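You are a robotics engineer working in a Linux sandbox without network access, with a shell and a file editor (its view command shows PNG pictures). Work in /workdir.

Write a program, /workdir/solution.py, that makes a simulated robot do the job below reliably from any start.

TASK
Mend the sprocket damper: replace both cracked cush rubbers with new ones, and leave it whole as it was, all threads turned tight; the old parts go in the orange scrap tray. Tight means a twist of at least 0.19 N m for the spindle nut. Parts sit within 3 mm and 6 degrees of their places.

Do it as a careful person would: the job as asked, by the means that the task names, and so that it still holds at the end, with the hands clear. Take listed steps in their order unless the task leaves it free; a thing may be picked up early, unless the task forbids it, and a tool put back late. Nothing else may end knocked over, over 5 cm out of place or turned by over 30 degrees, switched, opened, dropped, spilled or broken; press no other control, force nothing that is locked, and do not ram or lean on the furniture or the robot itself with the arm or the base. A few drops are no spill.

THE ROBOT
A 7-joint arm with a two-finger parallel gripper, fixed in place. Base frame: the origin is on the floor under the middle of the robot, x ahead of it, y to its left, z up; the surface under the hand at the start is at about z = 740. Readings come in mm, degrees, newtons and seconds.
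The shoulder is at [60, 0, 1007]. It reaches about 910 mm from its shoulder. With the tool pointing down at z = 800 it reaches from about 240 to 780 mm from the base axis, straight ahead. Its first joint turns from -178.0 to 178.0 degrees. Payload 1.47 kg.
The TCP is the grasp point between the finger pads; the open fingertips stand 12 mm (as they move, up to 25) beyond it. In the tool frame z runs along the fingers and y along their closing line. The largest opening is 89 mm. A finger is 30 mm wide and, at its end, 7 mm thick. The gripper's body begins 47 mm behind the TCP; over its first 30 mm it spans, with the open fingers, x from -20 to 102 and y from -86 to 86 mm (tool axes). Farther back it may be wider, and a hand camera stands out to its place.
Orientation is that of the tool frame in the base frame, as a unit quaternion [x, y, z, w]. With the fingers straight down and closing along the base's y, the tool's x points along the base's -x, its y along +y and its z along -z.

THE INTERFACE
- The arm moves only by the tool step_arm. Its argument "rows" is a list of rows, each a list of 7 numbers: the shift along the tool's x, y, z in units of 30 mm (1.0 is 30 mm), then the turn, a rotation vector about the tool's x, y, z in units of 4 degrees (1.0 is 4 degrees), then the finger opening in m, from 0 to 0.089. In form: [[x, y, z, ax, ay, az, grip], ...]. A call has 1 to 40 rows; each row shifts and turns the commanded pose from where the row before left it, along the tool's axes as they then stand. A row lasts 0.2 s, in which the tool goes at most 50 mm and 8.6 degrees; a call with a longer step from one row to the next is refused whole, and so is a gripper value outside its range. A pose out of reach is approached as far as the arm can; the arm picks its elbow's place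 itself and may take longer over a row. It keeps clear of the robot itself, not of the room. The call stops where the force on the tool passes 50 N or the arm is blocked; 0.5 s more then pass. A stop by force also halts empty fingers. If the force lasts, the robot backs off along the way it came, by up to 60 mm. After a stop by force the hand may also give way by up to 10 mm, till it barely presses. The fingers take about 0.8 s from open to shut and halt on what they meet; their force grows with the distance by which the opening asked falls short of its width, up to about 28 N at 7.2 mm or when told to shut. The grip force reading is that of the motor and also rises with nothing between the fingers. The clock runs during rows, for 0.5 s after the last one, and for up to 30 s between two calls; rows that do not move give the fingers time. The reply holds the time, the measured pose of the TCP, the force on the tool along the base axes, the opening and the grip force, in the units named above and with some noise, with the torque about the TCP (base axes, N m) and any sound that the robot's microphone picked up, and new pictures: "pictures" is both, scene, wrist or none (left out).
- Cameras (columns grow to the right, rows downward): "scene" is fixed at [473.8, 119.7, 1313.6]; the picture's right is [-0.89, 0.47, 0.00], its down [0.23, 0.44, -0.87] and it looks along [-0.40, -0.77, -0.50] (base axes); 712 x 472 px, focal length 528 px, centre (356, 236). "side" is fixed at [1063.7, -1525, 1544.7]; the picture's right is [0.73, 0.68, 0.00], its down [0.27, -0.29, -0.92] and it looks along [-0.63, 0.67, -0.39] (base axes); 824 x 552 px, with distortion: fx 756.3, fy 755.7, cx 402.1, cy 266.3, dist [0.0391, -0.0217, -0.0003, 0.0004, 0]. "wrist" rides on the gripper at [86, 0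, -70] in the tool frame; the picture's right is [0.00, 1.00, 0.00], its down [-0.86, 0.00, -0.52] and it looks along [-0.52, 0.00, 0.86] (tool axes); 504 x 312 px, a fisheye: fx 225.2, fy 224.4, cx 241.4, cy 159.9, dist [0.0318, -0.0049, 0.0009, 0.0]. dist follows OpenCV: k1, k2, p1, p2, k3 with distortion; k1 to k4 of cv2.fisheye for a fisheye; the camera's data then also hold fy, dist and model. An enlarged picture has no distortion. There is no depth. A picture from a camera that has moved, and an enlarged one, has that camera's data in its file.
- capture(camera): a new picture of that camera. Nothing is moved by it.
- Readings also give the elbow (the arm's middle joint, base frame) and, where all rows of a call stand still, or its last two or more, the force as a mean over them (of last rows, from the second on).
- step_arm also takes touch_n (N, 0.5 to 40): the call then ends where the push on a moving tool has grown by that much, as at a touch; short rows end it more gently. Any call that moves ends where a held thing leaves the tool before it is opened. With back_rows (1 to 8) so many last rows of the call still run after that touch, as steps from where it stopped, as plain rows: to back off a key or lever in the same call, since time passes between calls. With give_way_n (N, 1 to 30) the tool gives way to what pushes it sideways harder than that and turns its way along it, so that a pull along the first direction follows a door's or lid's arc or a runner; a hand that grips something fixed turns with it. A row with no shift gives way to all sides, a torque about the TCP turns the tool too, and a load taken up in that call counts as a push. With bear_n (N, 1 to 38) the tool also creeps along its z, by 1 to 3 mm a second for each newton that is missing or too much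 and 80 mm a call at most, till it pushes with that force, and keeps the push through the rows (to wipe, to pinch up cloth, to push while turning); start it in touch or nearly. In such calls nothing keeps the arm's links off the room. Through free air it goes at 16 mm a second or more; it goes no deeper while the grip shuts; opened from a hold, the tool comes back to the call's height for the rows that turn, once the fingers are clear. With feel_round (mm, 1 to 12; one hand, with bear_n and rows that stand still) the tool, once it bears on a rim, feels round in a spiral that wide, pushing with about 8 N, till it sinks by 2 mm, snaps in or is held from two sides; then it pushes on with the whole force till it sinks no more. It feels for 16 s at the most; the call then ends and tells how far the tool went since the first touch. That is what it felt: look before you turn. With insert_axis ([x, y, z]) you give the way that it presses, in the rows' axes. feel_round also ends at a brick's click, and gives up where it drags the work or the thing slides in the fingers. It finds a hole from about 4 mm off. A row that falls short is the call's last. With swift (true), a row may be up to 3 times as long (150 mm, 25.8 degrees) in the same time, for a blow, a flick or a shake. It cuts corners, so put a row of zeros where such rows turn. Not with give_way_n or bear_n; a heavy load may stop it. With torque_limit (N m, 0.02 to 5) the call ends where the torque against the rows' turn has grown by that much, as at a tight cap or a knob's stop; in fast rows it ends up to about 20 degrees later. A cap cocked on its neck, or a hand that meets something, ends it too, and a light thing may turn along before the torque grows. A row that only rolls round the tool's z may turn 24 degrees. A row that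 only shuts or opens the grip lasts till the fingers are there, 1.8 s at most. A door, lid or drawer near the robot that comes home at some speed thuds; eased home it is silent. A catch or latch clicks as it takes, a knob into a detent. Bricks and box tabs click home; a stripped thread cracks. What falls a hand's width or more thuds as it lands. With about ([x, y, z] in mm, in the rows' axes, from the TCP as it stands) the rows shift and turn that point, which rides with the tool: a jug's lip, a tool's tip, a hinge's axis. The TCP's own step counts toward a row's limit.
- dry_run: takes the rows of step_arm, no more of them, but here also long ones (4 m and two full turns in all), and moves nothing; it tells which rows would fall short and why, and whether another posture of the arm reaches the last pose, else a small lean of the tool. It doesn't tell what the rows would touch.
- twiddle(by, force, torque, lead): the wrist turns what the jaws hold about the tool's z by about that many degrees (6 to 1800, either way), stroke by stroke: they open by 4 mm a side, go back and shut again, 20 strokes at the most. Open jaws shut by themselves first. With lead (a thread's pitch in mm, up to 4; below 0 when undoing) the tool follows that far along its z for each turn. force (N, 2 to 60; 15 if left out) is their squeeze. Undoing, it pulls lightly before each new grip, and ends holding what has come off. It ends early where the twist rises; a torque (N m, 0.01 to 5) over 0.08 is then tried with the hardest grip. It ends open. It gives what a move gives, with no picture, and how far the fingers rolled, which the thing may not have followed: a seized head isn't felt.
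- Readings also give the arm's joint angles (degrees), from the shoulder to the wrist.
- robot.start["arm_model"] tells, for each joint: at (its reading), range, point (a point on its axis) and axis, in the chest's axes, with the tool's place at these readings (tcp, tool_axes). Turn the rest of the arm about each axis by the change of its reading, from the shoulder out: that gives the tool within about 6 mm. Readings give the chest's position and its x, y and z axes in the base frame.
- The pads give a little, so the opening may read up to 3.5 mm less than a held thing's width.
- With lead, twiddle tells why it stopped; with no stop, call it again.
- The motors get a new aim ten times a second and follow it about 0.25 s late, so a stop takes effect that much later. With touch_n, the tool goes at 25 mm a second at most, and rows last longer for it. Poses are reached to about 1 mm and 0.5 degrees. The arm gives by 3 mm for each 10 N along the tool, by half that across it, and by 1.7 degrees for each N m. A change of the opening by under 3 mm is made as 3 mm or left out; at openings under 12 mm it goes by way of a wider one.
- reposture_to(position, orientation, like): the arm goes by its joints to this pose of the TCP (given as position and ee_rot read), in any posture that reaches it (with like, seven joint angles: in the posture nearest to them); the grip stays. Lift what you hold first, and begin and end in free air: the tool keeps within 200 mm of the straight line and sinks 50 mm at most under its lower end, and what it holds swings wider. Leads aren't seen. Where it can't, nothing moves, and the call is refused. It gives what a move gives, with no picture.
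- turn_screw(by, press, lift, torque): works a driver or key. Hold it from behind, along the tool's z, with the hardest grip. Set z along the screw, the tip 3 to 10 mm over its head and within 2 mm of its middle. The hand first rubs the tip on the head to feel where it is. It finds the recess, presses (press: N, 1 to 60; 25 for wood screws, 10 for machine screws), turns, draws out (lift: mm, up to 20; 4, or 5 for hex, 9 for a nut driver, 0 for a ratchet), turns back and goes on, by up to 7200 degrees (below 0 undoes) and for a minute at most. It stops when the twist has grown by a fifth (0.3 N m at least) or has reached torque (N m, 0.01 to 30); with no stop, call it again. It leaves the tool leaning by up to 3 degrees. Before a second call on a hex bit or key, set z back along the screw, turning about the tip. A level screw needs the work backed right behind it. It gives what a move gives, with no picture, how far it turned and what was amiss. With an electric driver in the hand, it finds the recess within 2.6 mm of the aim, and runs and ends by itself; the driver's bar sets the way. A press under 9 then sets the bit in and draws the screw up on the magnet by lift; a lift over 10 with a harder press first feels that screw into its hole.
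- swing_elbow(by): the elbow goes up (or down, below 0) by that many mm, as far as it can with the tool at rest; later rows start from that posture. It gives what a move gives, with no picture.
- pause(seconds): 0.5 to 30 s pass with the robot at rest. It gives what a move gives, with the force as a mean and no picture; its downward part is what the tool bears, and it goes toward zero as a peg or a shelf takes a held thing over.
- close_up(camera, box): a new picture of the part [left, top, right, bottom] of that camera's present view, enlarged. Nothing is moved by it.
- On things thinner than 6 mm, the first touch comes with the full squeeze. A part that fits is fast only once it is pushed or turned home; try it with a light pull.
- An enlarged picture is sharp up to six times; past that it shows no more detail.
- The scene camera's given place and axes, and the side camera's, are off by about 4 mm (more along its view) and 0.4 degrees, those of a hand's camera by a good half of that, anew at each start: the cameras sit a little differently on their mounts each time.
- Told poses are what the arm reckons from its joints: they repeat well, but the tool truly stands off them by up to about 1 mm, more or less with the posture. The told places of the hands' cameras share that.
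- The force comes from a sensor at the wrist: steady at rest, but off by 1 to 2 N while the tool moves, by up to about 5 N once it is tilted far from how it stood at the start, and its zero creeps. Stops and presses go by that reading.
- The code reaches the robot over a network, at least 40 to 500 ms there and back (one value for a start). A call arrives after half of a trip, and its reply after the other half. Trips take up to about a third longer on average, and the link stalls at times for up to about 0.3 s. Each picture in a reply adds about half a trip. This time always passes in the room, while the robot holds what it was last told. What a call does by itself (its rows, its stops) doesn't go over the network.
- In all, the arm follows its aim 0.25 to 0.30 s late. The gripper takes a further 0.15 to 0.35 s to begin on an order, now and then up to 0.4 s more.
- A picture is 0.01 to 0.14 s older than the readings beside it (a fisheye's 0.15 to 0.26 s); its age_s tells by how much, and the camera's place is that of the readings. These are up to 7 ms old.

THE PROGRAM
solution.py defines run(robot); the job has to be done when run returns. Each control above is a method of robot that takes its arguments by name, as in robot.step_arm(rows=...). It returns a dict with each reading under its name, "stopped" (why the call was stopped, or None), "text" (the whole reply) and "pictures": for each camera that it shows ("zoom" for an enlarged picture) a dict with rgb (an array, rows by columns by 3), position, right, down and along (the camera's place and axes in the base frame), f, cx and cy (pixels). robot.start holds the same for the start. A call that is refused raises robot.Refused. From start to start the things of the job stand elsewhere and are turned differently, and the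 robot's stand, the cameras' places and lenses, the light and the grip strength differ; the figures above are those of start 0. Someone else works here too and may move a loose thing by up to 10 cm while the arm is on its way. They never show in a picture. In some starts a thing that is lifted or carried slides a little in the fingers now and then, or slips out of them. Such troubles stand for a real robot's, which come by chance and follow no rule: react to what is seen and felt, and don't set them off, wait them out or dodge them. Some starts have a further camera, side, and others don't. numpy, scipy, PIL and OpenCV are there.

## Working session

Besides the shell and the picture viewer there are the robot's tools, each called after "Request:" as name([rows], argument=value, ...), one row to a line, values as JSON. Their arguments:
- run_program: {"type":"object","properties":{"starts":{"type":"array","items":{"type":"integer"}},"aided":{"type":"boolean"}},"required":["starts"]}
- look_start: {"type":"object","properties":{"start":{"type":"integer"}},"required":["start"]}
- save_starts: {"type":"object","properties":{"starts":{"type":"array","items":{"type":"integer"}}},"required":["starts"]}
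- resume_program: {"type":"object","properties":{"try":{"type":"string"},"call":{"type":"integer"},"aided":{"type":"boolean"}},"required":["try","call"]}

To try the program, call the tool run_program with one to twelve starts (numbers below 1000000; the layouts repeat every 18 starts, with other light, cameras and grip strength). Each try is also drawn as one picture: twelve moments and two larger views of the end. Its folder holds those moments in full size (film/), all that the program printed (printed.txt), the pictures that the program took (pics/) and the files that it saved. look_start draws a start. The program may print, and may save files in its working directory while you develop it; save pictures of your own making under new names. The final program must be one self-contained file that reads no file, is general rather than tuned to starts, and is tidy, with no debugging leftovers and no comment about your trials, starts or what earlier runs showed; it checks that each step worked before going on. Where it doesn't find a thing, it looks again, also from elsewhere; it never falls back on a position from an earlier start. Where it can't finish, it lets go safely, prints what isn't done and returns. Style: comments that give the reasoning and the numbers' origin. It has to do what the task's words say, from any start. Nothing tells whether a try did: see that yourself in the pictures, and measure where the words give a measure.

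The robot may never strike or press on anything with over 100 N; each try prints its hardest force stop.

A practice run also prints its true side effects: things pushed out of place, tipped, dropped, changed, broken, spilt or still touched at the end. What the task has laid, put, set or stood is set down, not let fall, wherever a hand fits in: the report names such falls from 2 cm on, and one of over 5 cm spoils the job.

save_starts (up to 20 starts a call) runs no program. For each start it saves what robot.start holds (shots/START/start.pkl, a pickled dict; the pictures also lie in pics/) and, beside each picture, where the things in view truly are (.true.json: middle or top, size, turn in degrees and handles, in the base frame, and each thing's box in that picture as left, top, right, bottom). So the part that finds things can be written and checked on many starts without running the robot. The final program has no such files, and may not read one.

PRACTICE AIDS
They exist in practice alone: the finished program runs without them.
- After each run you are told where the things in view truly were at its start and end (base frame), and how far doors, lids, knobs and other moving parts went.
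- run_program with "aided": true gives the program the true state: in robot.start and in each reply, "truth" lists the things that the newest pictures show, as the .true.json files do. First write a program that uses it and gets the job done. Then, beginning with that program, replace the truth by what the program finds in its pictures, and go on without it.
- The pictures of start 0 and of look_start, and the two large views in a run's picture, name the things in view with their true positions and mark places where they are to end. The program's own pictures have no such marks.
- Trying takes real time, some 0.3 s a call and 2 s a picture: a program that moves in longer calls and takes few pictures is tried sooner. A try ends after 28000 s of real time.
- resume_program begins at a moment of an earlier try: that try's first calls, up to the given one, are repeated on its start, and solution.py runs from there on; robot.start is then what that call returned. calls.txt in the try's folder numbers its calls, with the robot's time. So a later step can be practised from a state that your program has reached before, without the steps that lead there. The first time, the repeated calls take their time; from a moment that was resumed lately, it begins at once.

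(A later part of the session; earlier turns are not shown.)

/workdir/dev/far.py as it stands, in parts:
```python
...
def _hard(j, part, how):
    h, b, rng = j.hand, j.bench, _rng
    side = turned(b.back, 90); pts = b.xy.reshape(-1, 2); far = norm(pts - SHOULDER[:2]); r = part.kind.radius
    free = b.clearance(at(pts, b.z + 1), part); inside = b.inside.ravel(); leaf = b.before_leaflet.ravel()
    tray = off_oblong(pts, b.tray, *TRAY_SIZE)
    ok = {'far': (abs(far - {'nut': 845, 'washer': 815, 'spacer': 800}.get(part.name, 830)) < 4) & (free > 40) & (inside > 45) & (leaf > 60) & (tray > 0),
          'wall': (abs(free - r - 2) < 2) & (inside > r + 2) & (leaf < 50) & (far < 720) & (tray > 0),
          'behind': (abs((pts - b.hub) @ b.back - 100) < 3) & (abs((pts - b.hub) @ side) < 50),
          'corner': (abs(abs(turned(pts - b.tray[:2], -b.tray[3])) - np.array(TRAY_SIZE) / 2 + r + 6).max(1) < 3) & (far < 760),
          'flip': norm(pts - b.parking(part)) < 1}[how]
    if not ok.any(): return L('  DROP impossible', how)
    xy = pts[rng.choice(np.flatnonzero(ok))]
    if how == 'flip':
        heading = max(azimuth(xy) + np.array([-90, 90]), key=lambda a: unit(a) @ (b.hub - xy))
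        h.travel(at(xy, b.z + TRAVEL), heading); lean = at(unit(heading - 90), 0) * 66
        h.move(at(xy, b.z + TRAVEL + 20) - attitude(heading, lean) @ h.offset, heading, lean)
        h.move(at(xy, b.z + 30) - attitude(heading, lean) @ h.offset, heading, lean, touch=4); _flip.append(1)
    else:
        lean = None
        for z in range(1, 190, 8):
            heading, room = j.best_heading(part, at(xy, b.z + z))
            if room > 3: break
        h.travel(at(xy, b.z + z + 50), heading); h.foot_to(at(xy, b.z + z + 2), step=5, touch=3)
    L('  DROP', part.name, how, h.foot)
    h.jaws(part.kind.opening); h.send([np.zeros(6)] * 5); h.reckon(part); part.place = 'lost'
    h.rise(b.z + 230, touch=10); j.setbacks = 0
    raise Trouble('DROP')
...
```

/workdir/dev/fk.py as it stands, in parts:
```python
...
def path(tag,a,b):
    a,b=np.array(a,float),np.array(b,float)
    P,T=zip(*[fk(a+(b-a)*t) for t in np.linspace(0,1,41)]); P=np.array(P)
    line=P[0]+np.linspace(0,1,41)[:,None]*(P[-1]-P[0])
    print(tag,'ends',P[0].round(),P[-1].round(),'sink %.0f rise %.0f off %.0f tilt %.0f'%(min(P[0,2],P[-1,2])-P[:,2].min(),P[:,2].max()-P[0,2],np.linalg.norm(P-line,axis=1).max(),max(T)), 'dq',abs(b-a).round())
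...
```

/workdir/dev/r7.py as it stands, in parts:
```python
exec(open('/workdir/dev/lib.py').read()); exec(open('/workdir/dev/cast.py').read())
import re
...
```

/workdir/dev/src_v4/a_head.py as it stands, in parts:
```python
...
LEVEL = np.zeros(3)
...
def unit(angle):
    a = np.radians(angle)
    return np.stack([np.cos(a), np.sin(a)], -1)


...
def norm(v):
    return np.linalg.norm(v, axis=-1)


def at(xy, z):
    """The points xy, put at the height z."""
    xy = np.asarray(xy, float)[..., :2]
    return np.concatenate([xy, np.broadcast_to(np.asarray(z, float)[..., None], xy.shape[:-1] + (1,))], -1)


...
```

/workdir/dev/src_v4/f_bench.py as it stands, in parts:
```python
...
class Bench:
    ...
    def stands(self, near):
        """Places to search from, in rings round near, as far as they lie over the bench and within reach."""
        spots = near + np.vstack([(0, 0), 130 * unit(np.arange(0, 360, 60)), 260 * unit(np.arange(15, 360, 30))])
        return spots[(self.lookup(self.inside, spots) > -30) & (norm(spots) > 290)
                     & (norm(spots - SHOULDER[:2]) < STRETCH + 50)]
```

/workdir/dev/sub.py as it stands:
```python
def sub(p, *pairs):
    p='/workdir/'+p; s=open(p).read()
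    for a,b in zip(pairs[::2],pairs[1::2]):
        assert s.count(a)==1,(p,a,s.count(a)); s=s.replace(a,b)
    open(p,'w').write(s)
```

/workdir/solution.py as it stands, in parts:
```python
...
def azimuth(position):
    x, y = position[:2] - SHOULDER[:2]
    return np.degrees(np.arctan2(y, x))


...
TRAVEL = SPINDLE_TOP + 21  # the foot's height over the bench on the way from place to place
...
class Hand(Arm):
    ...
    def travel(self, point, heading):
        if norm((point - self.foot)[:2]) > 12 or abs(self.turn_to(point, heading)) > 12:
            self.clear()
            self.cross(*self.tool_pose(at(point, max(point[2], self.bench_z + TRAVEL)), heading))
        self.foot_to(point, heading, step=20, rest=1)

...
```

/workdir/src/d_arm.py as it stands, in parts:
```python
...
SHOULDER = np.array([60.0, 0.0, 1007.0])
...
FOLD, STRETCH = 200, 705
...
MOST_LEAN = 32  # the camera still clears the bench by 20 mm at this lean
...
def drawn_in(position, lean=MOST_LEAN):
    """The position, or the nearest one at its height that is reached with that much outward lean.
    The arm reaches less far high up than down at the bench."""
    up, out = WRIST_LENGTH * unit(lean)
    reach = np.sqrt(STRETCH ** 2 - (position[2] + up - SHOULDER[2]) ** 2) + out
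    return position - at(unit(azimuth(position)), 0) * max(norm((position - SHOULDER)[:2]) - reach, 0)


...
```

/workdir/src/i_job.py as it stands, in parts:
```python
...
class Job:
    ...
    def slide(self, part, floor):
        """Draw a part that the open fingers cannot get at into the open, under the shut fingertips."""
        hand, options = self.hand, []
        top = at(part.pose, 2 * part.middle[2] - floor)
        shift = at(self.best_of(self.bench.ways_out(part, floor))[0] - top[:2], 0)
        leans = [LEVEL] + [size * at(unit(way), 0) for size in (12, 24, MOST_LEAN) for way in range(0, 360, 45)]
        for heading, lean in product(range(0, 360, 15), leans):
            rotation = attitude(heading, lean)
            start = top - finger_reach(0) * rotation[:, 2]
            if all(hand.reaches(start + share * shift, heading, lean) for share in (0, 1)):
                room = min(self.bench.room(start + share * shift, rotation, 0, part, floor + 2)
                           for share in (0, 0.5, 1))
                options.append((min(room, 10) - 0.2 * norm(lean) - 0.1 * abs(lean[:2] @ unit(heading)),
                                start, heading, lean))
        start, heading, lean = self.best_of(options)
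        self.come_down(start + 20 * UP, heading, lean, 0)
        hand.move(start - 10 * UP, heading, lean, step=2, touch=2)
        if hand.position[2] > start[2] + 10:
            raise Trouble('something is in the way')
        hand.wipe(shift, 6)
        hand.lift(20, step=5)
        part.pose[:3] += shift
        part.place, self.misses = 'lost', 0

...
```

View /workdir/runs/057_start179/film.png

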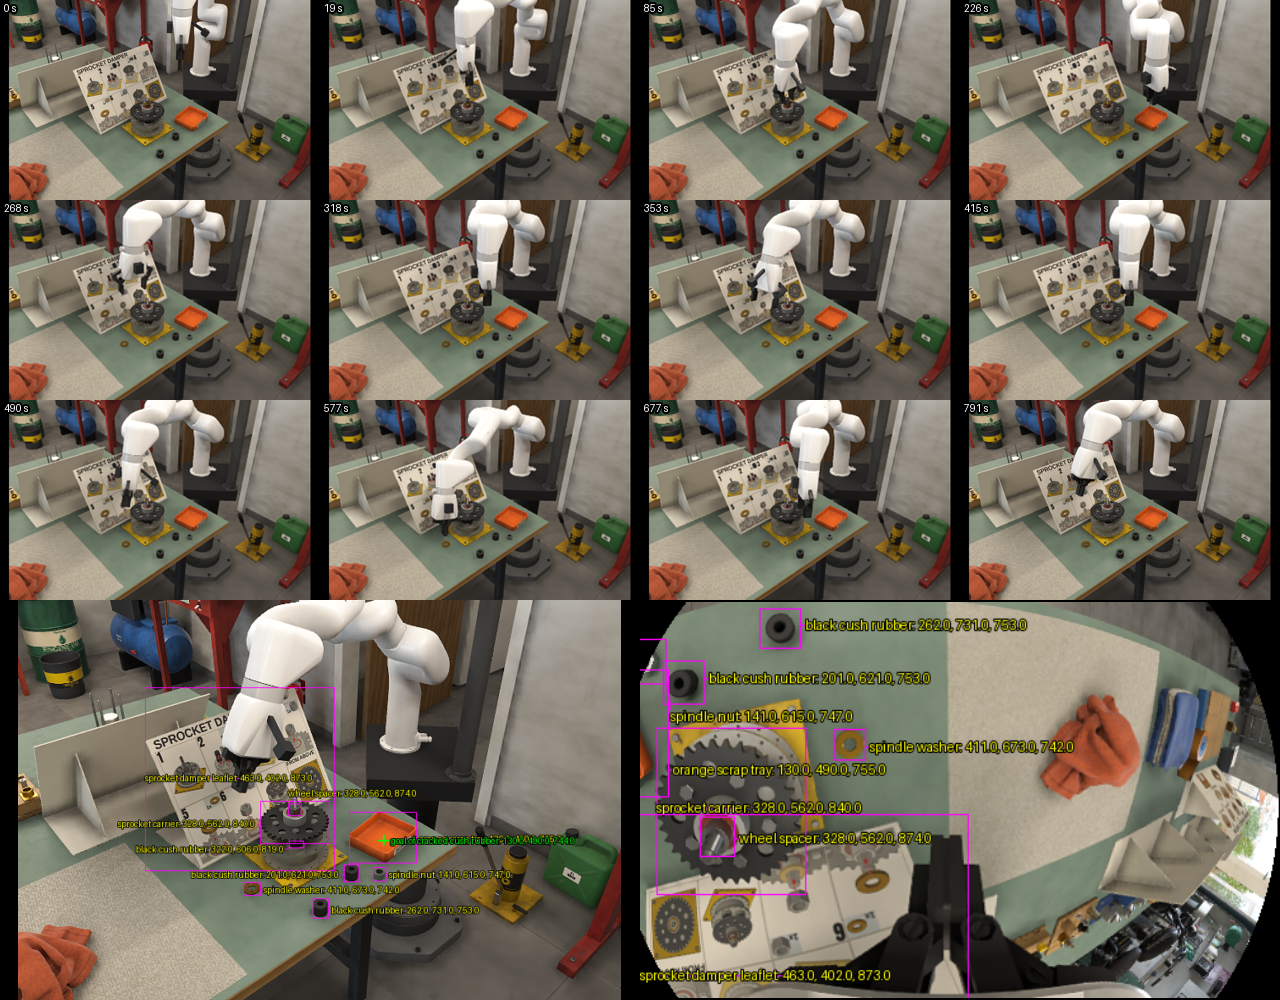

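```bash
cd /workdir && cat src/h_scout.py; cat dev/sub.py; cat dev/build.sh
```

```text
# ------------------------------------------------------------------------------------------------
# Looking for things. The score limits lie between what true matches reach (0.6 and more for an upright
# model, 0.5 for a solid) and what clutter does.

class Scout:
    def __init__(self, robot, hand):
        self.robot, self.hand, self.eye = robot, hand, Eye(robot, hand)
        self.bench = None

    def find_damper(self):
        """The sprocket's pose. Guesses come from the first pictures, then from looks all round."""
        hand, z = self.hand, self.hand.bench_z
        guesses = [g for picture in self.robot.start['pictures'].values() for g in damper_guesses(View(picture), z)]
        # From here the hand passes over anything on the bench, and the whole sprocket is in view.
        high = z + 320
        hand.straighten(z + ALOFT)
        hand.rise(high)
        for way in (None, 0, -45, 45, -90, 90):
            if way is not None:
                hand.move(at(SHOULDER[:2] + 480 * unit(way), high + 60), way, rest=1)
                guesses = damper_guesses(self.eye.wide(), z)
            for pose, score in sorted(guesses, key=lambda guess: -guess[1])[:2]:
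                if score < 0.28:
                    break
                hand.move(at(pose, high), azimuth(pose) - np.copysign(135, hand.roll), rest=1)
                view = self.eye.close(pose[:3], 120)
                pose, score = search(view, CARRIER.rims, pose[:2], pose[2], 60, 1, CARRIER.yaws)
                if score > 0.45:
                    return refined(view, DISC_RIMS, pose)
        raise Trouble('the damper was not found')

    def survey(self):
        """Measure the damper and map the bench. Returns the stack from the top down, and the new rubbers."""
        hand, eye = self.hand, self.eye
        carrier = self.find_damper()
        xy = carrier[:2]
        # Pictures give heights poorly, so all of them are counted from a touch on the spindle's tip.
        hand.opening = 0
        hand.move(at(xy, hand.bench_z + SPINDLE_TOP + 55), step=20)
        tip = hand.feel_height(xy, hand.bench_z + SPINDLE_TOP, 10)
        hand.lift(40, step=20)
        if abs(tip - SPINDLE_TOP - hand.bench_z) > 15:
            raise Trouble('the spindle is not where it was seen')
        z = hand.bench_z = tip - SPINDLE_TOP
        hand.opening = 89
        wide, whole, top = [], [], []
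        for roll in np.copysign(1, hand.roll) * np.array([135, 45, -45, -135]):
            hand.move(at(xy, z + 270), azimuth(xy) - roll, rest=2)
            wide.append(eye.wide().picture)
            whole.append(eye.close(at(xy, z + 30), 115).picture)
            top.append(eye.close(at(xy, z + 160), 35).picture)

        def rough(pictures, model, height, yaws):
            found = [search(View(picture), model, xy, z + height, 10, 0.7, yaws) for picture in pictures]
            return max(found, key=lambda sighting: sighting[1])[0]

        plate, carrier, nut, tip = eye.calibrate([
            (PLATE_RIMS, rough(whole, PLATE_RIMS, 0, np.arange(0, 90, 1.5)), whole),
            (DISC_RIMS, [*xy, z + CARRIER.seat, carrier[3]], whole),
            (NUT.rims, rough(top, NUT.rims, NUT.seat, NUT.yaws), top),
            (TIP_RIM, [*xy, tip, 0], top)])
        hub = (2 * nut[:2] + tip[:2] + carrier[:2]) / 4
        stack = [Part(name, kind, [*hub, z + kind.seat, yaw], 'hub') for name, kind, yaw in (
            ('nut', NUT, nut[3]), ('washer', WASHER, 0), ('spacer', SPACER, 0), ('carrier', CARRIER, carrier[3]))]
        views = [View(picture, eye.mount) for picture in wide]
        self.bench = bench = Bench(views, plate, hub)
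        tray, score = max((tray_in(view, hub, z, 420) for view in views), key=lambda sighting: sighting[1])
        if score > 0.3:
            bench.tray = tray
        else:
            self.find_tray()
        spares = self.spares_in(views)
        bench.parts = stack + spares
        bench.outline()
        return stack, spares

    def spares_in(self, views):
        """The two new rubbers: dark things of the right shape on bare bench. One that doesn't show counts
        as lost, and is searched for when its turn comes."""
        bench, found = self.bench, []
        for view in views:
            for pose, score in sightings(view, RUBBER.rims, bench.hub, bench.z, 400, 1.5, count=12):
                around, top = ring_colours(view, pose, [23, 29], 0), ring_colours(view, pose, [9, 11, 13], 26)
                bare = bench.is_bare(around)
                if (score > 0.45 and bare.mean() > 0.25 and bench.is_bare(top).mean() < 0.6
                        and np.median(top) < 0.75 * np.median(around[bare])):
                    found.append((score, pose))
        spares = []
        for _, pose in sorted(found, key=lambda sighting: -sighting[0]):
            if all(norm(pose - spare.pose) > 25 for spare in spares):
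                spares.append(Part('new rubber', RUBBER, pose, 'bench'))
        near = spares[0].pose if spares else [*bench.hub, bench.z, 0]
        return (spares + [Part('new rubber', RUBBER, near, 'lost') for _ in range(2)])[:2]

    def find_tray(self):
        """Look at the tray from above. If it has been moved, what lies in it has gone along."""
        bench = self.bench
        for stand in bench.stands(bench.hub if bench.tray is None else bench.tray[:2]):
            for _ in range(3):
                self.hand.travel(at(stand, bench.z + TRAVEL), azimuth(stand))
                tray, score = tray_in(self.eye.wide(), stand, bench.z, 250)
                if score < 0.5:
                    break
                for part in bench.parts:
                    if part.place == 'tray':
                        turn = wrap(tray[3] - bench.tray[3], 180)
                        part.pose[:2] = tray[:2] + turned(part.pose[:2] - bench.tray[:2], turn)
                bench.tray = tray
                if norm(tray[:2] - stand) < 15:
                    return
                stand = tray[:2]
        raise GiveUp('the scrap tray was not found')

    def look_round(self, point, radius):
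        """Pictures of a place from three sides; the hand stands back a little, so as not to hide it.
        A far place is looked at from nearer in, so that the leaning hand points at it."""
        hand, bench, views = self.hand, self.bench, []
        hand.opening = 89
        hand.plan_grip(NUT)
        z = bench.z + TRAVEL + radius / 4
        if bench.off_leaflet(at(point, z + 50)[None]) < radius / 3 + 75:
            z = bench.z + LEAFLET_TOP + 10
        for roll in np.copysign(1, hand.roll) * np.array([120, 0, -120]):
            heading = azimuth(point) - roll
            hand.travel(drawn_in(at(point[:2] + radius / 3 * unit(heading), z), 20), heading)
            views.append(self.eye.close(point, radius))
        return views

    def cracked_rubbers(self, carrier):
        """The two cracked rubbers among the five. They have gone grey, and are at least twice as pale."""
        bench = self.bench
        cups = [np.array([*(bench.hub + CUP_RING * unit(carrier.seat[3] + a)), bench.z + RUBBER.seat, 0])
                for a in FIFTHS]
        views = []
        for radius in (75, 90, 105):
            views += self.look_round(at(bench.hub, bench.z + 85), radius)
            pale = np.median([[np.median(ring_colours(view, cup, [8.5, 10, 11.5], RUBBER.height).mean(1))
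                               for cup in cups] for view in views], 0)
            order = np.argsort(-pale)
            if pale[order[1]] > 1.25 * pale[order[2]]:
                rubbers = [Part('cracked rubber' if worn else 'sound rubber', RUBBER, cup, 'hub', worn)
                           for cup, worn in zip(cups, pale >= pale[order[1]])]
                bench.parts += rubbers
                return [rubber for rubber in rubbers if rubber.worn]
        raise GiveUp('the cracked rubbers cannot be told from the sound ones')

    def sight(self, part):
        """Measure a part that should stand upright within 20 mm of its pose."""
        kind = part.kind
        view = self.eye.close(part.middle, kind.radius + 30)
        step = 1.0 if kind is CARRIER else 0.5
        for pose, score in sightings(view, kind.rims, part.pose[:2], part.pose[2], 20, step, kind.yaws):
            if score > 0.55 and all(norm((pose - other.pose)[:3]) > 15 for other in self.bench.others(part)):
                return part.seen_at(refined(view, DISC_RIMS if kind is CARRIER else kind.rims, pose))
        raise Trouble('it does not stand where it was')

    def sight_on_seat(self, part, foot):
        """Whether the part shows on its seat's axis with its foot at that height. The spindle or the cup
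        hides much of it, so a weak match is enough."""
        kind, seat = part.kind, part.seat
        for view in self.look_round(at(seat, foot + kind.height), kind.radius + 25):
            pose, score = search(view, kind.rims, seat[:2], foot, 2, 0.5, kind.yaws)
            if score > 0.4:
                part.seen_at([*seat[:2], foot, refined(view, kind.rims, pose)[3]])
                return True
        return False

    def hunt(self, part):
        """Search for a part from ever farther places, and confirm a find from close by."""
        bench, kind = self.bench, part.kind
        if kind is RUBBER:
            # The scrapped rubbers must be where they are thought to be, or one could be taken for this.
            self.find_tray()
        for stand in bench.stands(part.pose[:2]):
            views = self.look_round(at(stand, bench.z + 50), 120)
            for score, middle, rotation in self.guesses(part, views, stand)[:2]:
                if score < 0.35:
                    break
                score, middle, rotation = kind.solid.refined(self.look_round(middle, kind.radius + 25),
                                                             middle, rotation)
                if score > 0.45:
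                    return bench.place(part, middle, rotation)
        raise GiveUp(f'the {part.name} was not found')

    def guesses(self, part, views, stand):
        """(score, middle, rotation), the best first. Each level is searched in tiles that are small
        enough for the perspective to be the same all over them."""
        bench, kind, found = self.bench, part.kind, []
        for centre, radius, floor in [(stand, 110, bench.z)] + bench.floors(part):
            half = radius / np.ceil(radius / 38)
            ticks = np.arange(half - radius, radius, 2 * half)
            for xy in [centre + (x, y) for x in ticks for y in ticks]:
                if norm(xy - stand) < 150:
                    found += kind.solid.sightings(views, kind.attitudes, xy, floor, half)

        def best(guesses):
            return sorted((guess for guess in guesses if bench.fits(part, *guess[1:])), key=lambda guess: -guess[0])

        return best(kind.solid.refined(views, *guess[1:]) for guess in best(found)[:8])
def sub(p, *pairs):
    p='/workdir/'+p; s=open(p).read()
    for a,b in zip(pairs[::2],pairs[1::2]):
        assert s.count(a)==1,(p,a,s.count(a)); s=s.replace(a,b)
    open(p,'w').write(s)
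cd /workdir; if [ "$1" = final ]; then cat src/*.py > solution.py; else cat src/*.py dev/spy.py > solution.py; fi; python -m py_compile solution.py && wc -l solution.py
```

```bash
cd /workdir && cat src/a_head.py; sed -n 1,140p src/c_models.py
```

```text
"""Mend the sprocket damper.

The nut, the washer, the spacer and the sprocket carrier come off the spindle and are parked on free
bench. The two cracked cush rubbers go into the scrap tray, the new ones are pressed into their cups,
and the stack goes back in reverse order, the nut being turned until the wrist feels the twist.

Parts are found by laying models of their edges over pictures from the hand's camera. Every grip is
checked by the finger gap, every placing by eye, and every fit by feeling the part's height. A part
that slips or is moved is searched for, in whatever attitude it has come to rest, and taken up again.

Units are mm, degrees and newtons, in the base frame. A pose is (x, y, z, yaw), z being the underside.
"""
import copy
from contextlib import suppress
from dataclasses import dataclass
from itertools import product

import cv2
import numpy as np
from scipy import ndimage
from scipy.spatial.transform import Rotation

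UP = np.array([0.0, 0.0, 1.0])
LEVEL = np.zeros(3)


class Trouble(Exception):
    """A step went wrong, but can be tried again."""


class GiveUp(Exception):
    """The job cannot be finished."""


# ------------------------------------------------------------------------------------------------
# Geometry

def wrap(angle, period=360.0):
    return (angle + period / 2) % period - period / 2


def unit(angle):
    a = np.radians(angle)
    return np.stack([np.cos(a), np.sin(a)], -1)


def turned(xy, angle):
    c, s = unit(angle)
    return np.asarray(xy, float) @ np.array([[c, s], [-s, c]])


def spun(vector):
    return Rotation.from_rotvec(vector, degrees=True).as_matrix()


def norm(v):
    return np.linalg.norm(v, axis=-1)


def at(xy, z):
    """The points xy, put at the height z."""
    xy = np.asarray(xy, float)[..., :2]
    return np.concatenate([xy, np.broadcast_to(np.asarray(z, float)[..., None], xy.shape[:-1] + (1,))], -1)


def grid(centre, half, step):
    n = int(round(half / step))
    ticks = np.arange(-n, n + 1) * step
    return np.stack(np.meshgrid(centre[0] + ticks, centre[1] + ticks), -1)


def yaw_and_lean(rotation):
    """Split a rotation into a turn about the vertical and, after it, a lean (a level rotation vector)."""
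    _, _, z, w = Rotation.from_matrix(rotation).as_quat()
    yaw = wrap(2 * np.degrees(np.arctan2(z, w)))
    return yaw, Rotation.from_matrix(rotation @ spun(-yaw * UP)).as_rotvec(degrees=True)


def off_oblong(xy, pose, length, width):
    """Distance from the outline of an oblong, below zero inside it."""
    q = abs(turned(xy - pose[:2], -pose[3])) - [length / 2, width / 2]
    return norm(np.maximum(q, 0)) + np.minimum(q.max(-1), 0)


# ------------------------------------------------------------------------------------------------
# The damper and its parts. Outlines are measured in enlarged pictures, heights by touch, and widths
# between the fingers. Heights count from the bench, those within a model from the part's underside.

PLATE_SIDE, PLATE_TOP = 170, 9
HUB_RADIUS, HUB_TOP = 74, 66
SPINDLE_RADIUS, SPINDLE_TOP = 8, 166.6
CUP_RING, CUP_TOP = 44, 77
FIFTHS = 72.0 * np.arange(5)
DISC_TOP, BOSS_RADIUS = 31, 25
TRAY_SIZE, TRAY_TOP, TRAY_FLOOR = (128, 108), 30, 4
LEAFLET_DEPTH, LEAFLET_TOP = 193, 265
PITCH = 1.5

PLATE_RIMS = polygon(4, PLATE_SIDE, 4, count=16)
TIP_RIM = circle(4.3, 0, count=24)
# The tray is orange all over, so its outline is the far rim and the near foot.
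TRAY_OUTLINE = np.vstack([oblong(130, 110, TRAY_TOP, -1), oblong(*TRAY_SIZE, 1, 1)])
# Five holes and the boss. The five bolt heads stand over the pins, and so over the cups.
HOLE_RIMS = np.vstack([circle(8.3, 30, 48.8 * unit(a + 36), 14) for a in FIFTHS])
DISC_RIMS = np.vstack([HOLE_RIMS, circle(23.9, 52), circle(18.8, 52)])
BOLT_RIMS = np.vstack([circle(6.9, 34, CUP_RING * unit(a), 8) for a in FIFTHS])


def ring(outer, bore, wall, rounded=False):
    return Solid(wall, *[Solid.rim(bore, end) for end in (1, -1)],
                 *[Solid.rim(outer, end, True, rounded) for end in (1, -1)])


def attitudes(tilts, yaws=(0,)):
    """Rotations about 15 degrees apart at each tilt; at 90 degrees the part lies on a flat."""
    return [spun(at(unit(way), 0) * tilt) @ spun((yaw if tilt < 90 else way + 30) * UP)
            for tilt in tilts for yaw in (yaws if tilt < 90 else yaws[:1])
            for way in np.arange(0, 360 if tilt < 90 else 180, 15 / max(np.sin(np.radians(tilt)), 1 / 24))]


@dataclass(eq=False)
class Kind:
    rims: np.ndarray    # its edges when it stands upright
    solid: Solid        # its edges in any attitude
    attitudes: list     # the attitudes to search after a fall
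    radius: float
    height: float
    width: float        # the finger gap on it
    opening: float      # the gap with which the fingers go round it
    tips: float         # the fingertips' height over its underside, as low as its seat leaves room
    seat: float         # the height of its underside when it is fitted
    mouth: float        # that height where it first meets the spindle or the cup
    entered: float      # below that height it has gone on
    push: float         # the force with which it is felt into place
    feeler: float = 21  # the gap with which the fingers touch its top, astride the spindle
    period: float = 0   # the turn after which it looks the same, if it isn't round
    flats: float = 0    # the turn from one pair of gripping faces to the next

    @property
    def yaws(self):
        return np.arange(0, self.period or 1, 4.0)


TILTS = (0, 22, 45, 68, 90)
# The spindle's end is plain, so the nut slides 12 mm down it before its thread begins.
NUT = Kind(np.vstack([polygon(6, 23.9, 15, count=6), circle(7.8, 15, count=24)]),
           ring(polygon(6, 23.9, 7.5, count=4), circle(7.8, 7.5, count=16), Solid.wall(23.9, 15, 6)),
           attitudes(TILTS, (0, 20, 40)), radius=14, height=15, width=24, opening=40, tips=2.5,
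           seat=146, mouth=SPINDLE_TOP, entered=160, push=8, period=60, flats=60)
THREAD_START = 155
WASHER = Kind(np.vstack([circle(17.75, 4), circle(8.3, 4, count=24)]),
              ring(circle(17.75, 2), circle(8.3, 2, count=18), Solid.wall(35.5, 4)),
              attitudes(TILTS[:-1]), radius=18, height=4, width=35, opening=50, tips=0.3,
              seat=142, mouth=SPINDLE_TOP, entered=150, push=6)
SPACER = Kind(np.vstack([circle(12.6, 16), circle(8.3, 16, count=30)]),
              ring(circle(12.6, 8, count=28), circle(8.3, 8, count=18), Solid.wall(25.2, 16)),
              attitudes(TILTS), radius=13, height=16, width=25.5, opening=40, tips=3,
              seat=126, mouth=SPINDLE_TOP, entered=135, push=6)
# The carrier is held by its boss, which grips like a ten-sided prism; its bore begins 22 mm over its pins' ends.
CARRIER = Kind(np.vstack([DISC_RIMS, BOLT_RIMS]),
               Solid(Solid.rim(np.vstack([HOLE_RIMS, BOLT_RIMS, circle(18.8, 52)]) - [0, 0, 26, 0, 0, 0]),
                     Solid.rim(circle(23.9, 26), outer=True),
                     Solid.rim(np.vstack([circle(CUP_RING, 26, count=5), circle(72, 0, count=10)]), end=-1)),
               attitudes(range(0, 60, 14), range(0, 72, 8)), radius=74, height=52, width=48.5, opening=70, tips=36,
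               seat=74, mouth=SPINDLE_TOP - 22, entered=83, push=10, feeler=30, period=72, flats=36)
# A rubber gives by 3.5 mm in the grip, and is held above its cup's rim.
RUBBER = Kind(np.vstack([circle(15, 23.3), circle(7, 26, count=18), circle(15, 0, side=1)]),
              ring(circle(14.5, 11.5, count=32), circle(7, 13, count=16), Solid.wall(30, 21), rounded=True),
              attitudes(TILTS), radius=15, height=26, width=26.5, opening=42, tips=14,
              seat=HUB_TOP, mouth=CUP_TOP, entered=73, push=15, feeler=0)


class Part:
    """place is one of: hub (on the spindle or in a cup), home (fitted there and checked), bench (parked),
    tray, hand, lost, loose (found upright on the bench) and astray (found anywhere or anyhow else)."""

    def __init__(self, name, kind, pose, place, worn=False):
        self.name, self.kind, self.place, self.worn = name, kind, place, worn
        self.pose, self.lean = np.array(pose, float), LEVEL
        self.seat = self.pose.copy() if place == 'hub' else None

    @property
    def middle(self):
        return self.pose[:3] + self.kind.height / 2 * UP

    @property
    def rotation(self):
        return spun(self.lean) @ spun(self.pose[3] * UP)

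    def seen_at(self, pose, lean=LEVEL):
        """A picture gives the yaw only up to the part's symmetry, so take the one nearest to the last."""
        yaw = self.pose[3] + wrap(pose[3] - self.pose[3], self.kind.period) if self.kind.period else 0
        self.pose, self.lean = np.array([*pose[:3], yaw]), lean


def tint(rgb):
    """Red against green and yellow against blue, apart from brightness."""
    r, g, b = np.moveaxis(rgb + 6, -1, 0)
    return np.stack([r - g, (r + g) / 2 - b], -1) / (r + g + b)[..., None] * 3


def balanced(view):
    """The view without its camera's colour cast. Bench, floor and walls are all rather grey, so the
    colour that prevails in a wide picture is taken for grey. What is over-exposed stays the brightest."""
    rgb = view.rgb[::4, ::4].reshape(-1, 3)
    rgb = rgb[(rgb.min(1) > 12) & (rgb.max(1) < 250)]
    cast = np.median(rgb / rgb.mean(1, keepdims=True), 0)
    return view.showing(view.rgb / np.where(view.rgb < 250, cast, cast.min()))


def ring_colours(view, pose, radii, height):
    xy = pose[:2] + np.multiply.outer(np.asarray(radii, float), unit(np.arange(0, 360, 4)))
    return view.sample(at(xy, pose[2] + height))[0].reshape(-1, 3)


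# The plate's tint is (0.3, 0.8) and the tray's (1.0, 0.8). Over-exposure pales them to about half of that.

def damper_guesses(view, bench):
    """(pose, score) of the sprocket at each place within reach where a yellow plate seems to ring a hub."""
    xy = grid((0, 0), 850, 5)
    rgb, seen = balanced(view).sample(at(xy, bench))
    red, yellow = tint(rgb).transpose(2, 0, 1)
```

```bash
cd /workdir && sed -n 13,36p runs/057_start179/log.txt | cut -c1-200; ls runs | tail -20; grep -h "SURVEY" runs/056_*/log.txt 2>/dev/null | head -3; grep -h "SURVEY" runs/04[4-8]_*/log.txt | cut -c1-200 | head -40
```

```text
> take_off nut #22 t23
  HEAD 315 room 20 [328.5 563.2 886.1]
      #23 t27 step 4  [328.5, 563.9, 958.3] F [0.2, -0.1, 0.0] gap 39.9 0.1 q1 +26 q7 97.0 ez 1217  
      #24 t28 step 2  [328.6, 562.7, 958.4] F [0.0, 0.1, 0.0] gap 39.9 0.1 q1 +26 q7 97.0 ez 1217  
      #25 t29 step 3  [328.8, 563.1, 932.0] F [0.1, 0.1, 0.1] gap 39.9 0.2 q1 +26 q7 96.9 ez 1214  
      #26 t31 step 6 {'touch_n': 4} [329.3, 563.5, 913.7] F [0.2, 0.0, 0.1] gap 39.9 0.0 q1 +26 q7 96.5 ez 1211  
      #27 t32 step 1  [328.4, 562.7, 913.9] F [-1.7, -2.4, 1.1] gap 24.1 23.9 q1 +26 q7 96.5 ez 1211  
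  GRIP gap 24.1 offset [-0.3 -0.5 27.8] tilt [-0.  0.  0.]
      #28 t85 twid 0 {'by': -720, 'lead': -1.5, 'torque': 0.6} [328.6, 562.5, 917.3] F [0.1, 0.1, 0.0] gap 37.1 0.1 q1 -14 q7 -63.8 ez 1223  fingers rolled: -720.0 | strokes: 5
      #29 t147 twid 0 {'by': -720, 'lead': -1.5, 'torque': 0.6} [329.0, 562.4, 920.1] F [-0.1, 0.2, 0.5] gap 37.1 0.0 q1 -20 q7 -60.8 ez 1216  fingers rolled: -720.0 | strokes: 6
      #30 t212 twid 0 {'by': -720, 'lead': -1.5, 'torque': 0.6} [329.1, 562.6, 923.6] F [-0.1, 0.0, 0.1] gap 37.1 0.1 q1 -21 q7 -60.4 ez 1215  fingers rolled: -720.0 | strokes: 6
      #31 t220 twid 0 {'by': -720, 'lead': -1.5, 'torque': 0.6} [329.2, 562.8, 928.9] F [0.0, 0.1, -0.1] gap 24.1 24.1 q1 -32 q7 -163.6 ez 1199 it has come off its thread and is still held fingers rol
      #32 t223 step 11  [329.5, 562.2, 958.5] F [0.0, 0.1, -0.3] gap 24.1 24.4 q1 -31 q7 -164.5 ez 1203  
!! nut: the place is out of reach
> park nut #32 t223
  HEAD 220 room 18 [140.5 615.2 740.1]
      #33 t226 step 8  [140.0, 614.5, 955.2] F [-0.2, 0.1, 0.0] gap 24.1 23.6 q1 -31 q7 -122.4 ez 1215  
      #34 t228 step 9  [139.6, 614.2, 807.9] F [-0.3, 0.1, -0.5] gap 24.1 24.0 q1 -30 q7 -117.7 ez 1177  
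      #35 t230 step 8 {'touch_n': 3} [140.7, 615.1, 772.3] F [-0.2, 0.0, -0.3] gap 24.1 23.9 q1 -29 q7 -116.6 ez 1162  
      #36 t232 step 10 {'touch_n': 2} [140.7, 615.3, 768.9] F [-0.1, 0.2, 0.4] gap 24.1 24.2 q1 -29 q7 -116.9 ez 1159 row 5: TOUCH now lies on the row's line, as far along as the 
      #37 t233 step 1  [140.6, 615.3, 768.9] F [0.0, 0.1, 0.1] gap 40.2 0.0 q1 -29 q7 -116.9 ez 1160  
      #38 t235 step 4  [140.6, 614.8, 788.9] F [-0.1, 0.2, 0.0] gap 40.2 0.1 q1 -30 q7 -117.5 ez 1167  
      #39 t236 step 4  [141.8, 614.5, 842.3] F [-0.4, 0.3, -0.1] gap 40.2 0.0 q1 -31 q7 -119.2 ez 1187  
  SIGHT nut scores 0.82 0.13 [140.5 615.7 740.1 -49.9] ('true', [141.0, 615.0, 747.0], 0, 'err', array([-0.5,  0.7]))
053_start111
053_start121
053_start139
053_start163
054_start139
055_start139
056_start172
056_start173
056_start174
056_start175
056_start176
056_start177
056_start178
056_start179
056_start180
056_start181
056_start182
056_start183
057_start148
057_start179
  SURVEY z 740.1 mount [-2.  -0.8  1.4  0.3  0.1  0.2] hub [ 479.1 -435.3] None tray [ 258.7 -465.6  740.1    1.2] spares [(array([ 462.6, -288.3]), 'bench'), (array([ 276.6, -342.3]), 'bench')]
  SURVEY z 739.5 mount [-0.9 -1.2  5.7  0.3 -0.1 -0. ] hub [462.9 293.7] None tray [562.1 123.9 739.5 133.1] spares [(array([408.9, 130.2]), 'bench'), (array([420.9,  52.2]), 'bench')]
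  SURVEY z 740.0 mount [ 0.6 -0.3 -1.4 -0.1  0.1 -0.1] hub [ 490.8 -329.1] None tray [ 349.7 -184.8  740.   138.2] spares [(array([ 492.3, -159.6]), 'bench'), (array([409.8, -65.1]), 'bench')]
  SURVEY z 740.4 mount [-0.2 -0.3 -0.6  0.3  0.1  0.1] hub [ 153.3 -604.9] None tray [  39.9 -743.3  740.4   33.4] spares [(array([ -37.2, -546.4]), 'bench'), (array([-124.2, -627.4]), 'bench')]
  SURVEY z 739.9 mount [-2.9 -2.   4.8  0.3  0.   0.2] hub [ 480.3 -434.9] None tray [ 276.1 -471.4  739.9  168. ] spares [(array([ 286.8, -314.9]), 'bench'), (array([ 234.3, -326.9]), 'bench')]
  SURVEY z 740.2 mount [-1.1 -0.9 -0.9  0.3  0.   0.1] hub [585. 230.] None tray [588.   36.8 740.2 101.3] spares [(array([433.5,   9.5]), 'bench'), (array([438., 263.]), 'bench')]
  SURVEY z 740.0 mount [ 2.1  2.5  5.6  0.2  0.  -0. ] hub [435.5 480. ] None tray [446.1 293.9 740.  123.8] spares [(array([293., 330.]), 'bench'), (array([249.5, 217.5]), 'bench')]
  SURVEY z 740.2 mount [-0.5  0.7 -1.3  0.5  0.3  0.2] hub [434.3 479.9] None tray [438.6 254.6 740.2  92.5] spares [(array([273.8, 424.4]), 'bench'), (array([275.3, 305.9]), 'bench')]
  SURVEY z 740.3 mount [-1.5 -0.1 -2.7  0.5 -0.  -0. ] hub [ 69.3 585.4] None tray [276.9 561.8 740.3  49.8] spares [(array([157.8, 462.4]), 'bench'), (array([318.3, 433.9]), 'bench')]
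  SURVEY z 739.9 mount [-3.  -2.1  4.9  0.3  0.1  0.1] hub [ 480.3 -434.9] [0.3 0.1] tray [ 276.4 -471.7  739.9  167.6] spares [(array([ 286.8, -314.9]), 'bench'), (array([ 231.3, -328.4]), 'bench')]
  SURVEY z 740.3 mount [1.8 1.6 2.  0.3 0.2 0.1] hub [ 222.7 -604.1] [-0.3 -0.1] tray [  65.9 -753.9  740.3  138.4] spares [(array([  47.2, -604.1]), 'bench'), (array([ -62.3, -695.6]), 'bench')]
  SURVEY z 740.6 mount [-2.   0.8  1.4  0.1 -0.1  0. ] hub [585.5 230. ] None tray [606.7   6.6 740.6  75.1] spares [(array([498.5, 108.5]), 'bench'), (array([659., 125.]), 'bench')]
  SURVEY z 740.2 mount [0.4 0.3 4.  0.2 0.1 0. ] hub [630.  115.6] None tray [449.   94.1 740.2   7.8] spares [(array([438. , 201.1]), 'bench'), (array([471. , 267.1]), 'bench')]
  SURVEY z 738.7 mount [-0.3 -0.6  2.   0.2  0.2  0.2] hub [ 490.6 -326.8] None tray [ 358.5 -173.1  738.7  140.3] spares [(array([423.1, -82.3]), 'bench'), (array([385.6, -40.3]), 'bench')]
  SURVEY z 740.6 mount [-0.8 -0.9 -0.2  0.2 -0.   0. ] hub [485.4 329.5] None tray [461.8 141.6 740.6 111.4] spares [(array([323.4, 157. ]), 'bench'), (array([347.4, 343. ]), 'bench')]
  SURVEY z 740.4 mount [ 0.   2.7 -0.9  0.3 -0.1 -0.1] hub [ 222.2 -605.2] None tray [  62.  -753.7  740.4  137.5] spares [(array([  46.7, -605.2]), 'bench'), (array([ -62.8, -698.2]), 'bench')]
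  SURVEY z 739.6 mount [1.1 0.3 4.3 0.3 0.2 0.1] hub [630.6 115.7] None tray [444.3  96.6 739.6  13.9] spares [(array([666.6, 246.2]), 'bench'), (array([503.1, 211.7]), 'bench')]
  SURVEY z 740.5 mount [ 1.4  0.   1.2  0.4  0.1 -0.1] hub [ 492.4 -398.9] None tray [ 347.  -252.3  740.5    3.1] spares [(array([ 406.9, -113.9]), 'bench'), (array([ 552.4, -259.4]), 'bench')]
  SURVEY z 739.9 mount [ 0.4 -0.1  6.9  0.6 -0.  -0.1] hub [328.6 562.6] None tray [130.2 490.2 739.9  54. ] spares [(array([262.6, 729.1]), 'bench'), (array([199.6, 622.6]), 'bench')]
  SURVEY z 740.3 mount [-1.2 -0.2  3.3  0.1  0.3  0.2] hub [  66.4 -579.7] None tray [  90.3 -392.7  740.3   86. ] spares [(array([ 193.9, -470.2]), 'bench'), (array([ 204.4, -294.7]), 'bench')]
  SURVEY z 739.5 mount [-2.4  2.3  3.4  0.4  0.1  0.1] hub [ 481.  -434.8] None tray [ 260.7 -464.3  739.5    0.6] spares [(array([ 464.5, -287.8]), 'bench'), (array([ 280. , -341.8]), 'bench')]
  SURVEY z 740.0 mount [ 1.4 -2.   2.5  0.2  0.2  0.1] hub [462.6 293.5] None tray [562.3 126.9 740.  132.8] spares [(array([407.1, 130. ]), 'bench'), (array([419.1,  52. ]), 'bench')]
  SURVEY z 739.8 mount [ 1.1 -0.6 -0.1  0.4 -0.1 -0. ] hub [ 491.4 -328.9] None tray [ 349.8 -185.1  739.8  137.8] spares [(array([ 494.4, -159.4]), 'bench'), (array([411.9, -64.9]), 'bench')]
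```

```bash
cd /workdir && for f in runs/04[4-8]_*/log.txt; do s=$(echo $f | sed 's/.*start\([0-9]*\).*/\1/'); echo "$((s%18)) $s $(grep -h SURVEY $f | sed 's/.*hub/hub/; s/array//g; s/None//' | cut -c1-140)"; done | sort -n | awk '!seen[$1]++'
python - <<'E'
import sys; sys.path.insert(0,'/workdir/dev')
from sub import sub
sub('src/f_bench.py', "(norm(spots - SHOULDER[:2]) < STRETCH + 50)]", "(norm(spots - SHOULDER[:2]) < STRETCH + 120)]")
sub('src/i_job.py', "leans = [LEVEL] + [size * at(unit(way), 0) for size in (12, 24, MOST_LEAN) for way in range(0, 360, 45)]",
    "leans = [LEVEL] + [size * at(unit(way), 0) for size in (8, 16, 24, MOST_LEAN) for way in range(0, 360, 45)]")
sub('dev/far.py', "{'nut': 845, 'washer': 815, 'spacer': 800}.get(part.name, 830)", "{'nut': 825, 'washer': 790, 'spacer': 800}.get(part.name, 828)")
E
grep -n "stands(" src/*.py
```

```text
0 144 hub [  66.4 -579.7]  tray [  90.3 -392.7  740.3   86. ] spares [(([ 193.9, -470.2]), 'bench'), (([ 204.4, -294.7]), 'bench')]
1 127 hub [ 479.1 -435.3]  tray [ 258.7 -465.6  740.1    1.2] spares [(([ 462.6, -288.3]), 'bench'), (([ 276.6, -342.3]), 'bench')]
2 128 hub [462.9 293.7]  tray [562.1 123.9 739.5 133.1] spares [(([408.9, 130.2]), 'bench'), (([420.9,  52.2]), 'bench')]
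3 129 hub [ 490.8 -329.1]  tray [ 349.7 -184.8  740.   138.2] spares [(([ 492.3, -159.6]), 'bench'), (([409.8, -65.1]), 'bench')]
4 130 hub [ 153.3 -604.9]  tray [  39.9 -743.3  740.4   33.4] spares [(([ -37.2, -546.4]), 'bench'), (([-124.2, -627.4]), 'bench')]
5 131 hub [ 480.3 -434.9]  tray [ 276.1 -471.4  739.9  168. ] spares [(([ 286.8, -314.9]), 'bench'), (([ 234.3, -326.9]), 'bench')]
6 132 hub [585. 230.]  tray [588.   36.8 740.2 101.3] spares [(([433.5,   9.5]), 'bench'), (([438., 263.]), 'bench')]
7 133 hub [435.5 480. ]  tray [446.1 293.9 740.  123.8] spares [(([293., 330.]), 'bench'), (([249.5, 217.5]), 'bench')]
8 134 hub [434.3 479.9]  tray [438.6 254.6 740.2  92.5] spares [(([273.8, 424.4]), 'bench'), (([275.3, 305.9]), 'bench')]
9 135 hub [ 69.3 585.4]  tray [276.9 561.8 740.3  49.8] spares [(([157.8, 462.4]), 'bench'), (([318.3, 433.9]), 'bench')]
10 136 hub [585.5 230. ]  tray [606.7   6.6 740.6  75.1] spares [(([498.5, 108.5]), 'bench'), (([659., 125.]), 'bench')]
11 137 hub [630.  115.6]  tray [449.   94.1 740.2   7.8] spares [(([438. , 201.1]), 'bench'), (([471. , 267.1]), 'bench')]
12 138 hub [ 490.6 -326.8]  tray [ 358.5 -173.1  738.7  140.3] spares [(([423.1, -82.3]), 'bench'), (([385.6, -40.3]), 'bench')]
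13 139 hub [485.4 329.5]  tray [461.8 141.6 740.6 111.4] spares [(([323.4, 157. ]), 'bench'), (([347.4, 343. ]), 'bench')]
14 14 hub [ 222.7 -604.1] [-0.3 -0.1] tray [  65.9 -753.9  740.3  138.4] spares [(([  47.2, -604.1]), 'bench'), (([ -62.3, -695.6]), 'bench')]
15 141 hub [630.6 115.7]  tray [444.3  96.6 739.6  13.9] spares [(([666.6, 246.2]), 'bench'), (([503.1, 211.7]), 'bench')]
16 142 hub [ 492.4 -398.9]  tray [ 347.  -252.3  740.5    3.1] spares [(([ 406.9, -113.9]), 'bench'), (([ 552.4, -259.4]), 'bench')]
17 143 hub [328.6 562.6]  tray [130.2 490.2 739.9  54. ] spares [(([262.6, 729.1]), 'bench'), (([199.6, 622.6]), 'bench')]
src/f_bench.py:158:    def stands(self, near):
src/h_scout.py:100:        for stand in bench.stands(bench.hub if bench.tray is None else bench.tray[:2]):
src/h_scout.py:176:        for stand in bench.stands(part.pose[:2]):
```

```bash
cd /workdir && python - <<'E'
import sys; sys.path.insert(0,'/workdir/dev')
from sub import sub
sub('src/h_scout.py', "self.hand.travel(at(stand, bench.z + TRAVEL), azimuth(stand))", "self.hand.travel(drawn_in(at(stand, bench.z + TRAVEL), 20), azimuth(stand))")
E
cat src/*.py dev/spy.py dev/far.py > solution.py && python -m py_compile solution.py && echo ok
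```

```text
ok
```

Request:
run_program(starts=[179,141,158], aided=true)

```text
start 179: the program ran to its end; ended at 713 s after 263 calls; force stops 0; side effects: none; picture: runs/058_start179/film.png
truly, at the start (base frame, mm): black cush rubber middle [201.0, 621.0, 753.0], turned -65.0 degrees; black cush rubber middle [322.0, 606.0, 819.0], turned -135.0 degrees; black cush rubber middle [262.0, 731.0, 753.0], turned -27.0 degrees; sprocket carrier middle [329.0, 562.0, 840.0], turned -135.0 degrees; wheel spacer middle [329.0, 562.0, 874.0], turned -135.0 degrees; spindle washer middle [329.0, 562.0, 884.0], turned -135.0 degrees; spindle nut middle [329.0, 562.0, 893.0], turned -135.0 degrees; cracked cush rubber middle [368.0, 582.0, 819.0], turned -135.0 degrees; cracked cush rubber middle [285.0, 569.0, 819.0], turned -135.0 degrees; w scrap top [130.0, 490.0, 744.0], turned -126.0 degrees; orange scrap tray middle [130.0, 490.0, 755.0], turned -126.0 degrees; sprocket damper leaflet middle [463.0, 402.0, 873.0], turned -132.0 degrees
truly, at the end (base frame, mm): black cush rubber middle [201.0, 621.0, 753.0], turned -65.0 degrees; black cush rubber middle [322.0, 606.0, 819.0], turned -135.0 degrees; black cush rubber middle [262.0, 731.0, 753.0], turned -27.0 degrees; sprocket carrier middle [328.0, 562.0, 840.0], turned -135.0 degrees; wheel spacer middle [328.0, 562.0, 874.0], turned -135.0 degrees; spindle washer middle [328.0, 562.0, 884.0], turned -135.0 degrees; spindle nut middle [439.0, 741.0, 747.0], turned 150.0 degrees; cracked cush rubber middle [368.0, 582.0, 819.0], turned -135.0 degrees; cracked cush rubber middle [285.0, 569.0, 819.0], turned -135.0 degrees; w scrap top [130.0, 490.0, 744.0], turned -126.0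 degrees; sprocket damper leaflet middle [477.0, 403.0, 873.0], turned -130.0 degrees; orange scrap tray middle [130.0, 490.0, 755.0], turned -126.0 degrees
nut: DROP
nut: the fingers did not come down beside it
nut: the fingers did not come down beside it
nut: the arm fell short of its aim
nut: the arm fell short of its aim
Not done: the nut was not found. the new rubber is not fitted; the new rubber is not fitted; the carrier is not fitted; the spacer is not fitted; the washer is not fitted; the nut is not fitted

start 141: the program ran to its end; ended at 922 s after 355 calls; force stops 0; side effects: none; picture: runs/058_start141/film.png
truly, at the start (base frame, mm): black cush rubber middle [665.0, 247.0, 753.0], turned 84.0 degrees; black cush rubber middle [656.0, 150.0, 819.0], turned 180.0 degrees; black cush rubber middle [500.0, 211.0, 753.0], turned 103.0 degrees; black cush rubber middle [588.0, 101.0, 819.0], turned 180.0 degrees; sprocket carrier middle [630.0, 115.0, 840.0], turned 180.0 degrees; wheel spacer middle [630.0, 115.0, 874.0], turned 180.0 degrees; spindle washer middle [630.0, 115.0, 884.0], turned 180.0 degrees; spindle nut middle [630.0, 115.0, 893.0], turned 180.0 degrees; cracked cush rubber middle [604.0, 150.0, 819.0], turned 180.0 degrees; w scrap top [441.0, 94.0, 744.0], turned 16.0 degrees; sprocket damper leaflet middle [618.0, -98.0, 873.0], turned 180.0 degrees; orange scrap tray middle [441.0, 94.0, 755.0], turned 16.0 degrees
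truly, at the end (base frame, mm): black cush rubber middle [665.0, 247.0, 753.0], turned 84.0 degrees; black cush rubber middle [656.0, 150.0, 819.0], turned 180.0 degrees; black cush rubber middle [500.0, 211.0, 753.0], turned 103.0 degrees; black cush rubber middle [588.0, 101.0, 819.0], turned 180.0 degrees; sprocket carrier middle [630.0, 115.0, 840.0], turned 179.0 degrees; wheel spacer middle [630.0, 115.0, 874.0], turned 179.0 degrees; spindle washer middle [630.0, 115.0, 884.0], turned 179.0 degrees; spindle nut middle [880.0, 221.0, 747.0], turned -60.0 degrees; cracked cush rubber middle [604.0, 150.0, 819.0], turned 180.0 degrees; w scrap top [441.0, 94.0, 744.0], turned 16.0 degrees; sprocket damper leaflet middle [618.0, -98.0, 873.0], turned 180.0 degrees
nut: DROP
nut: the fingers did not come down beside it
nut: the fingers did not come down beside it
nut: the arm fell short of its aim
nut: the arm fell short of its aim
nut: the arm fell short of its aim
nut: the arm fell short of its aim
nut: the arm fell short of its aim
nut: the place is out of reach
nut: the place is out of reach
nut: the place is out of reach
nut: the place is out of reach
nut: the place is out of reach
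Not done: the nut could not be brought to its place. the new rubber is not fitted; the new rubber is not fitted; the carrier is not fitted; the spacer is not fitted; the washer is not fitted; the nut is not fitted

start 158: the program ran to its end; ended at 945 s after 331 calls; force stops 0; side effects: none; picture: runs/058_start158/film.png
truly, at the start (base frame, mm): black cush rubber middle [46.0, -606.0, 753.0], turned 17.0 degrees; black cush rubber middle [216.0, -561.0, 819.0], turned -135.0 degrees; black cush rubber middle [-67.0, -697.0, 753.0], turned -89.0 degrees; sprocket carrier middle [223.0, -605.0, 840.0], turned -135.0 degrees; wheel spacer middle [223.0, -605.0, 874.0], turned -135.0 degrees; spindle washer middle [223.0, -605.0, 884.0], turned -135.0 degrees; spindle nut middle [223.0, -605.0, 893.0], turned -135.0 degrees; cracked cush rubber middle [262.0, -585.0, 819.0], turned -135.0 degrees; cracked cush rubber middle [179.0, -598.0, 819.0], turned -135.0 degrees; w scrap top [62.0, -756.0, 744.0], turned -43.0 degrees
truly, at the end (base frame, mm): black cush rubber middle [262.0, -585.0, 819.0], turned -74.0 degrees; black cush rubber middle [216.0, -561.0, 819.0], turned -135.0 degrees; black cush rubber middle [179.0, -598.0, 819.0], turned -149.0 degrees; sprocket carrier middle [223.0, -605.0, 840.0], turned -134.0 degrees; wheel spacer middle [223.0, -605.0, 874.0], turned -170.0 degrees; spindle washer middle [223.0, -605.0, 884.0], turned 45.0 degrees; spindle nut middle [223.0, -605.0, 893.0], turned 33.0 degrees; cracked cush rubber middle [56.0, -723.0, 757.0], turned 78.0 degrees; cracked cush rubber middle [96.0, -759.0, 757.0], turned -65.0 degrees; w scrap top [63.0, -755.0, 744.0], turned -43.0 degrees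; orange scrap tray middle [63.0, -755.0, 755.0], turned -43.0 degrees; sprocket damper leaflet middle [347.0, -773.0, 873.0], turned -137.0 degrees
washer: the fingers did not come down beside it
Done: both rubbers are replaced, the nut is tight, and the old rubbers are in the tray.
```

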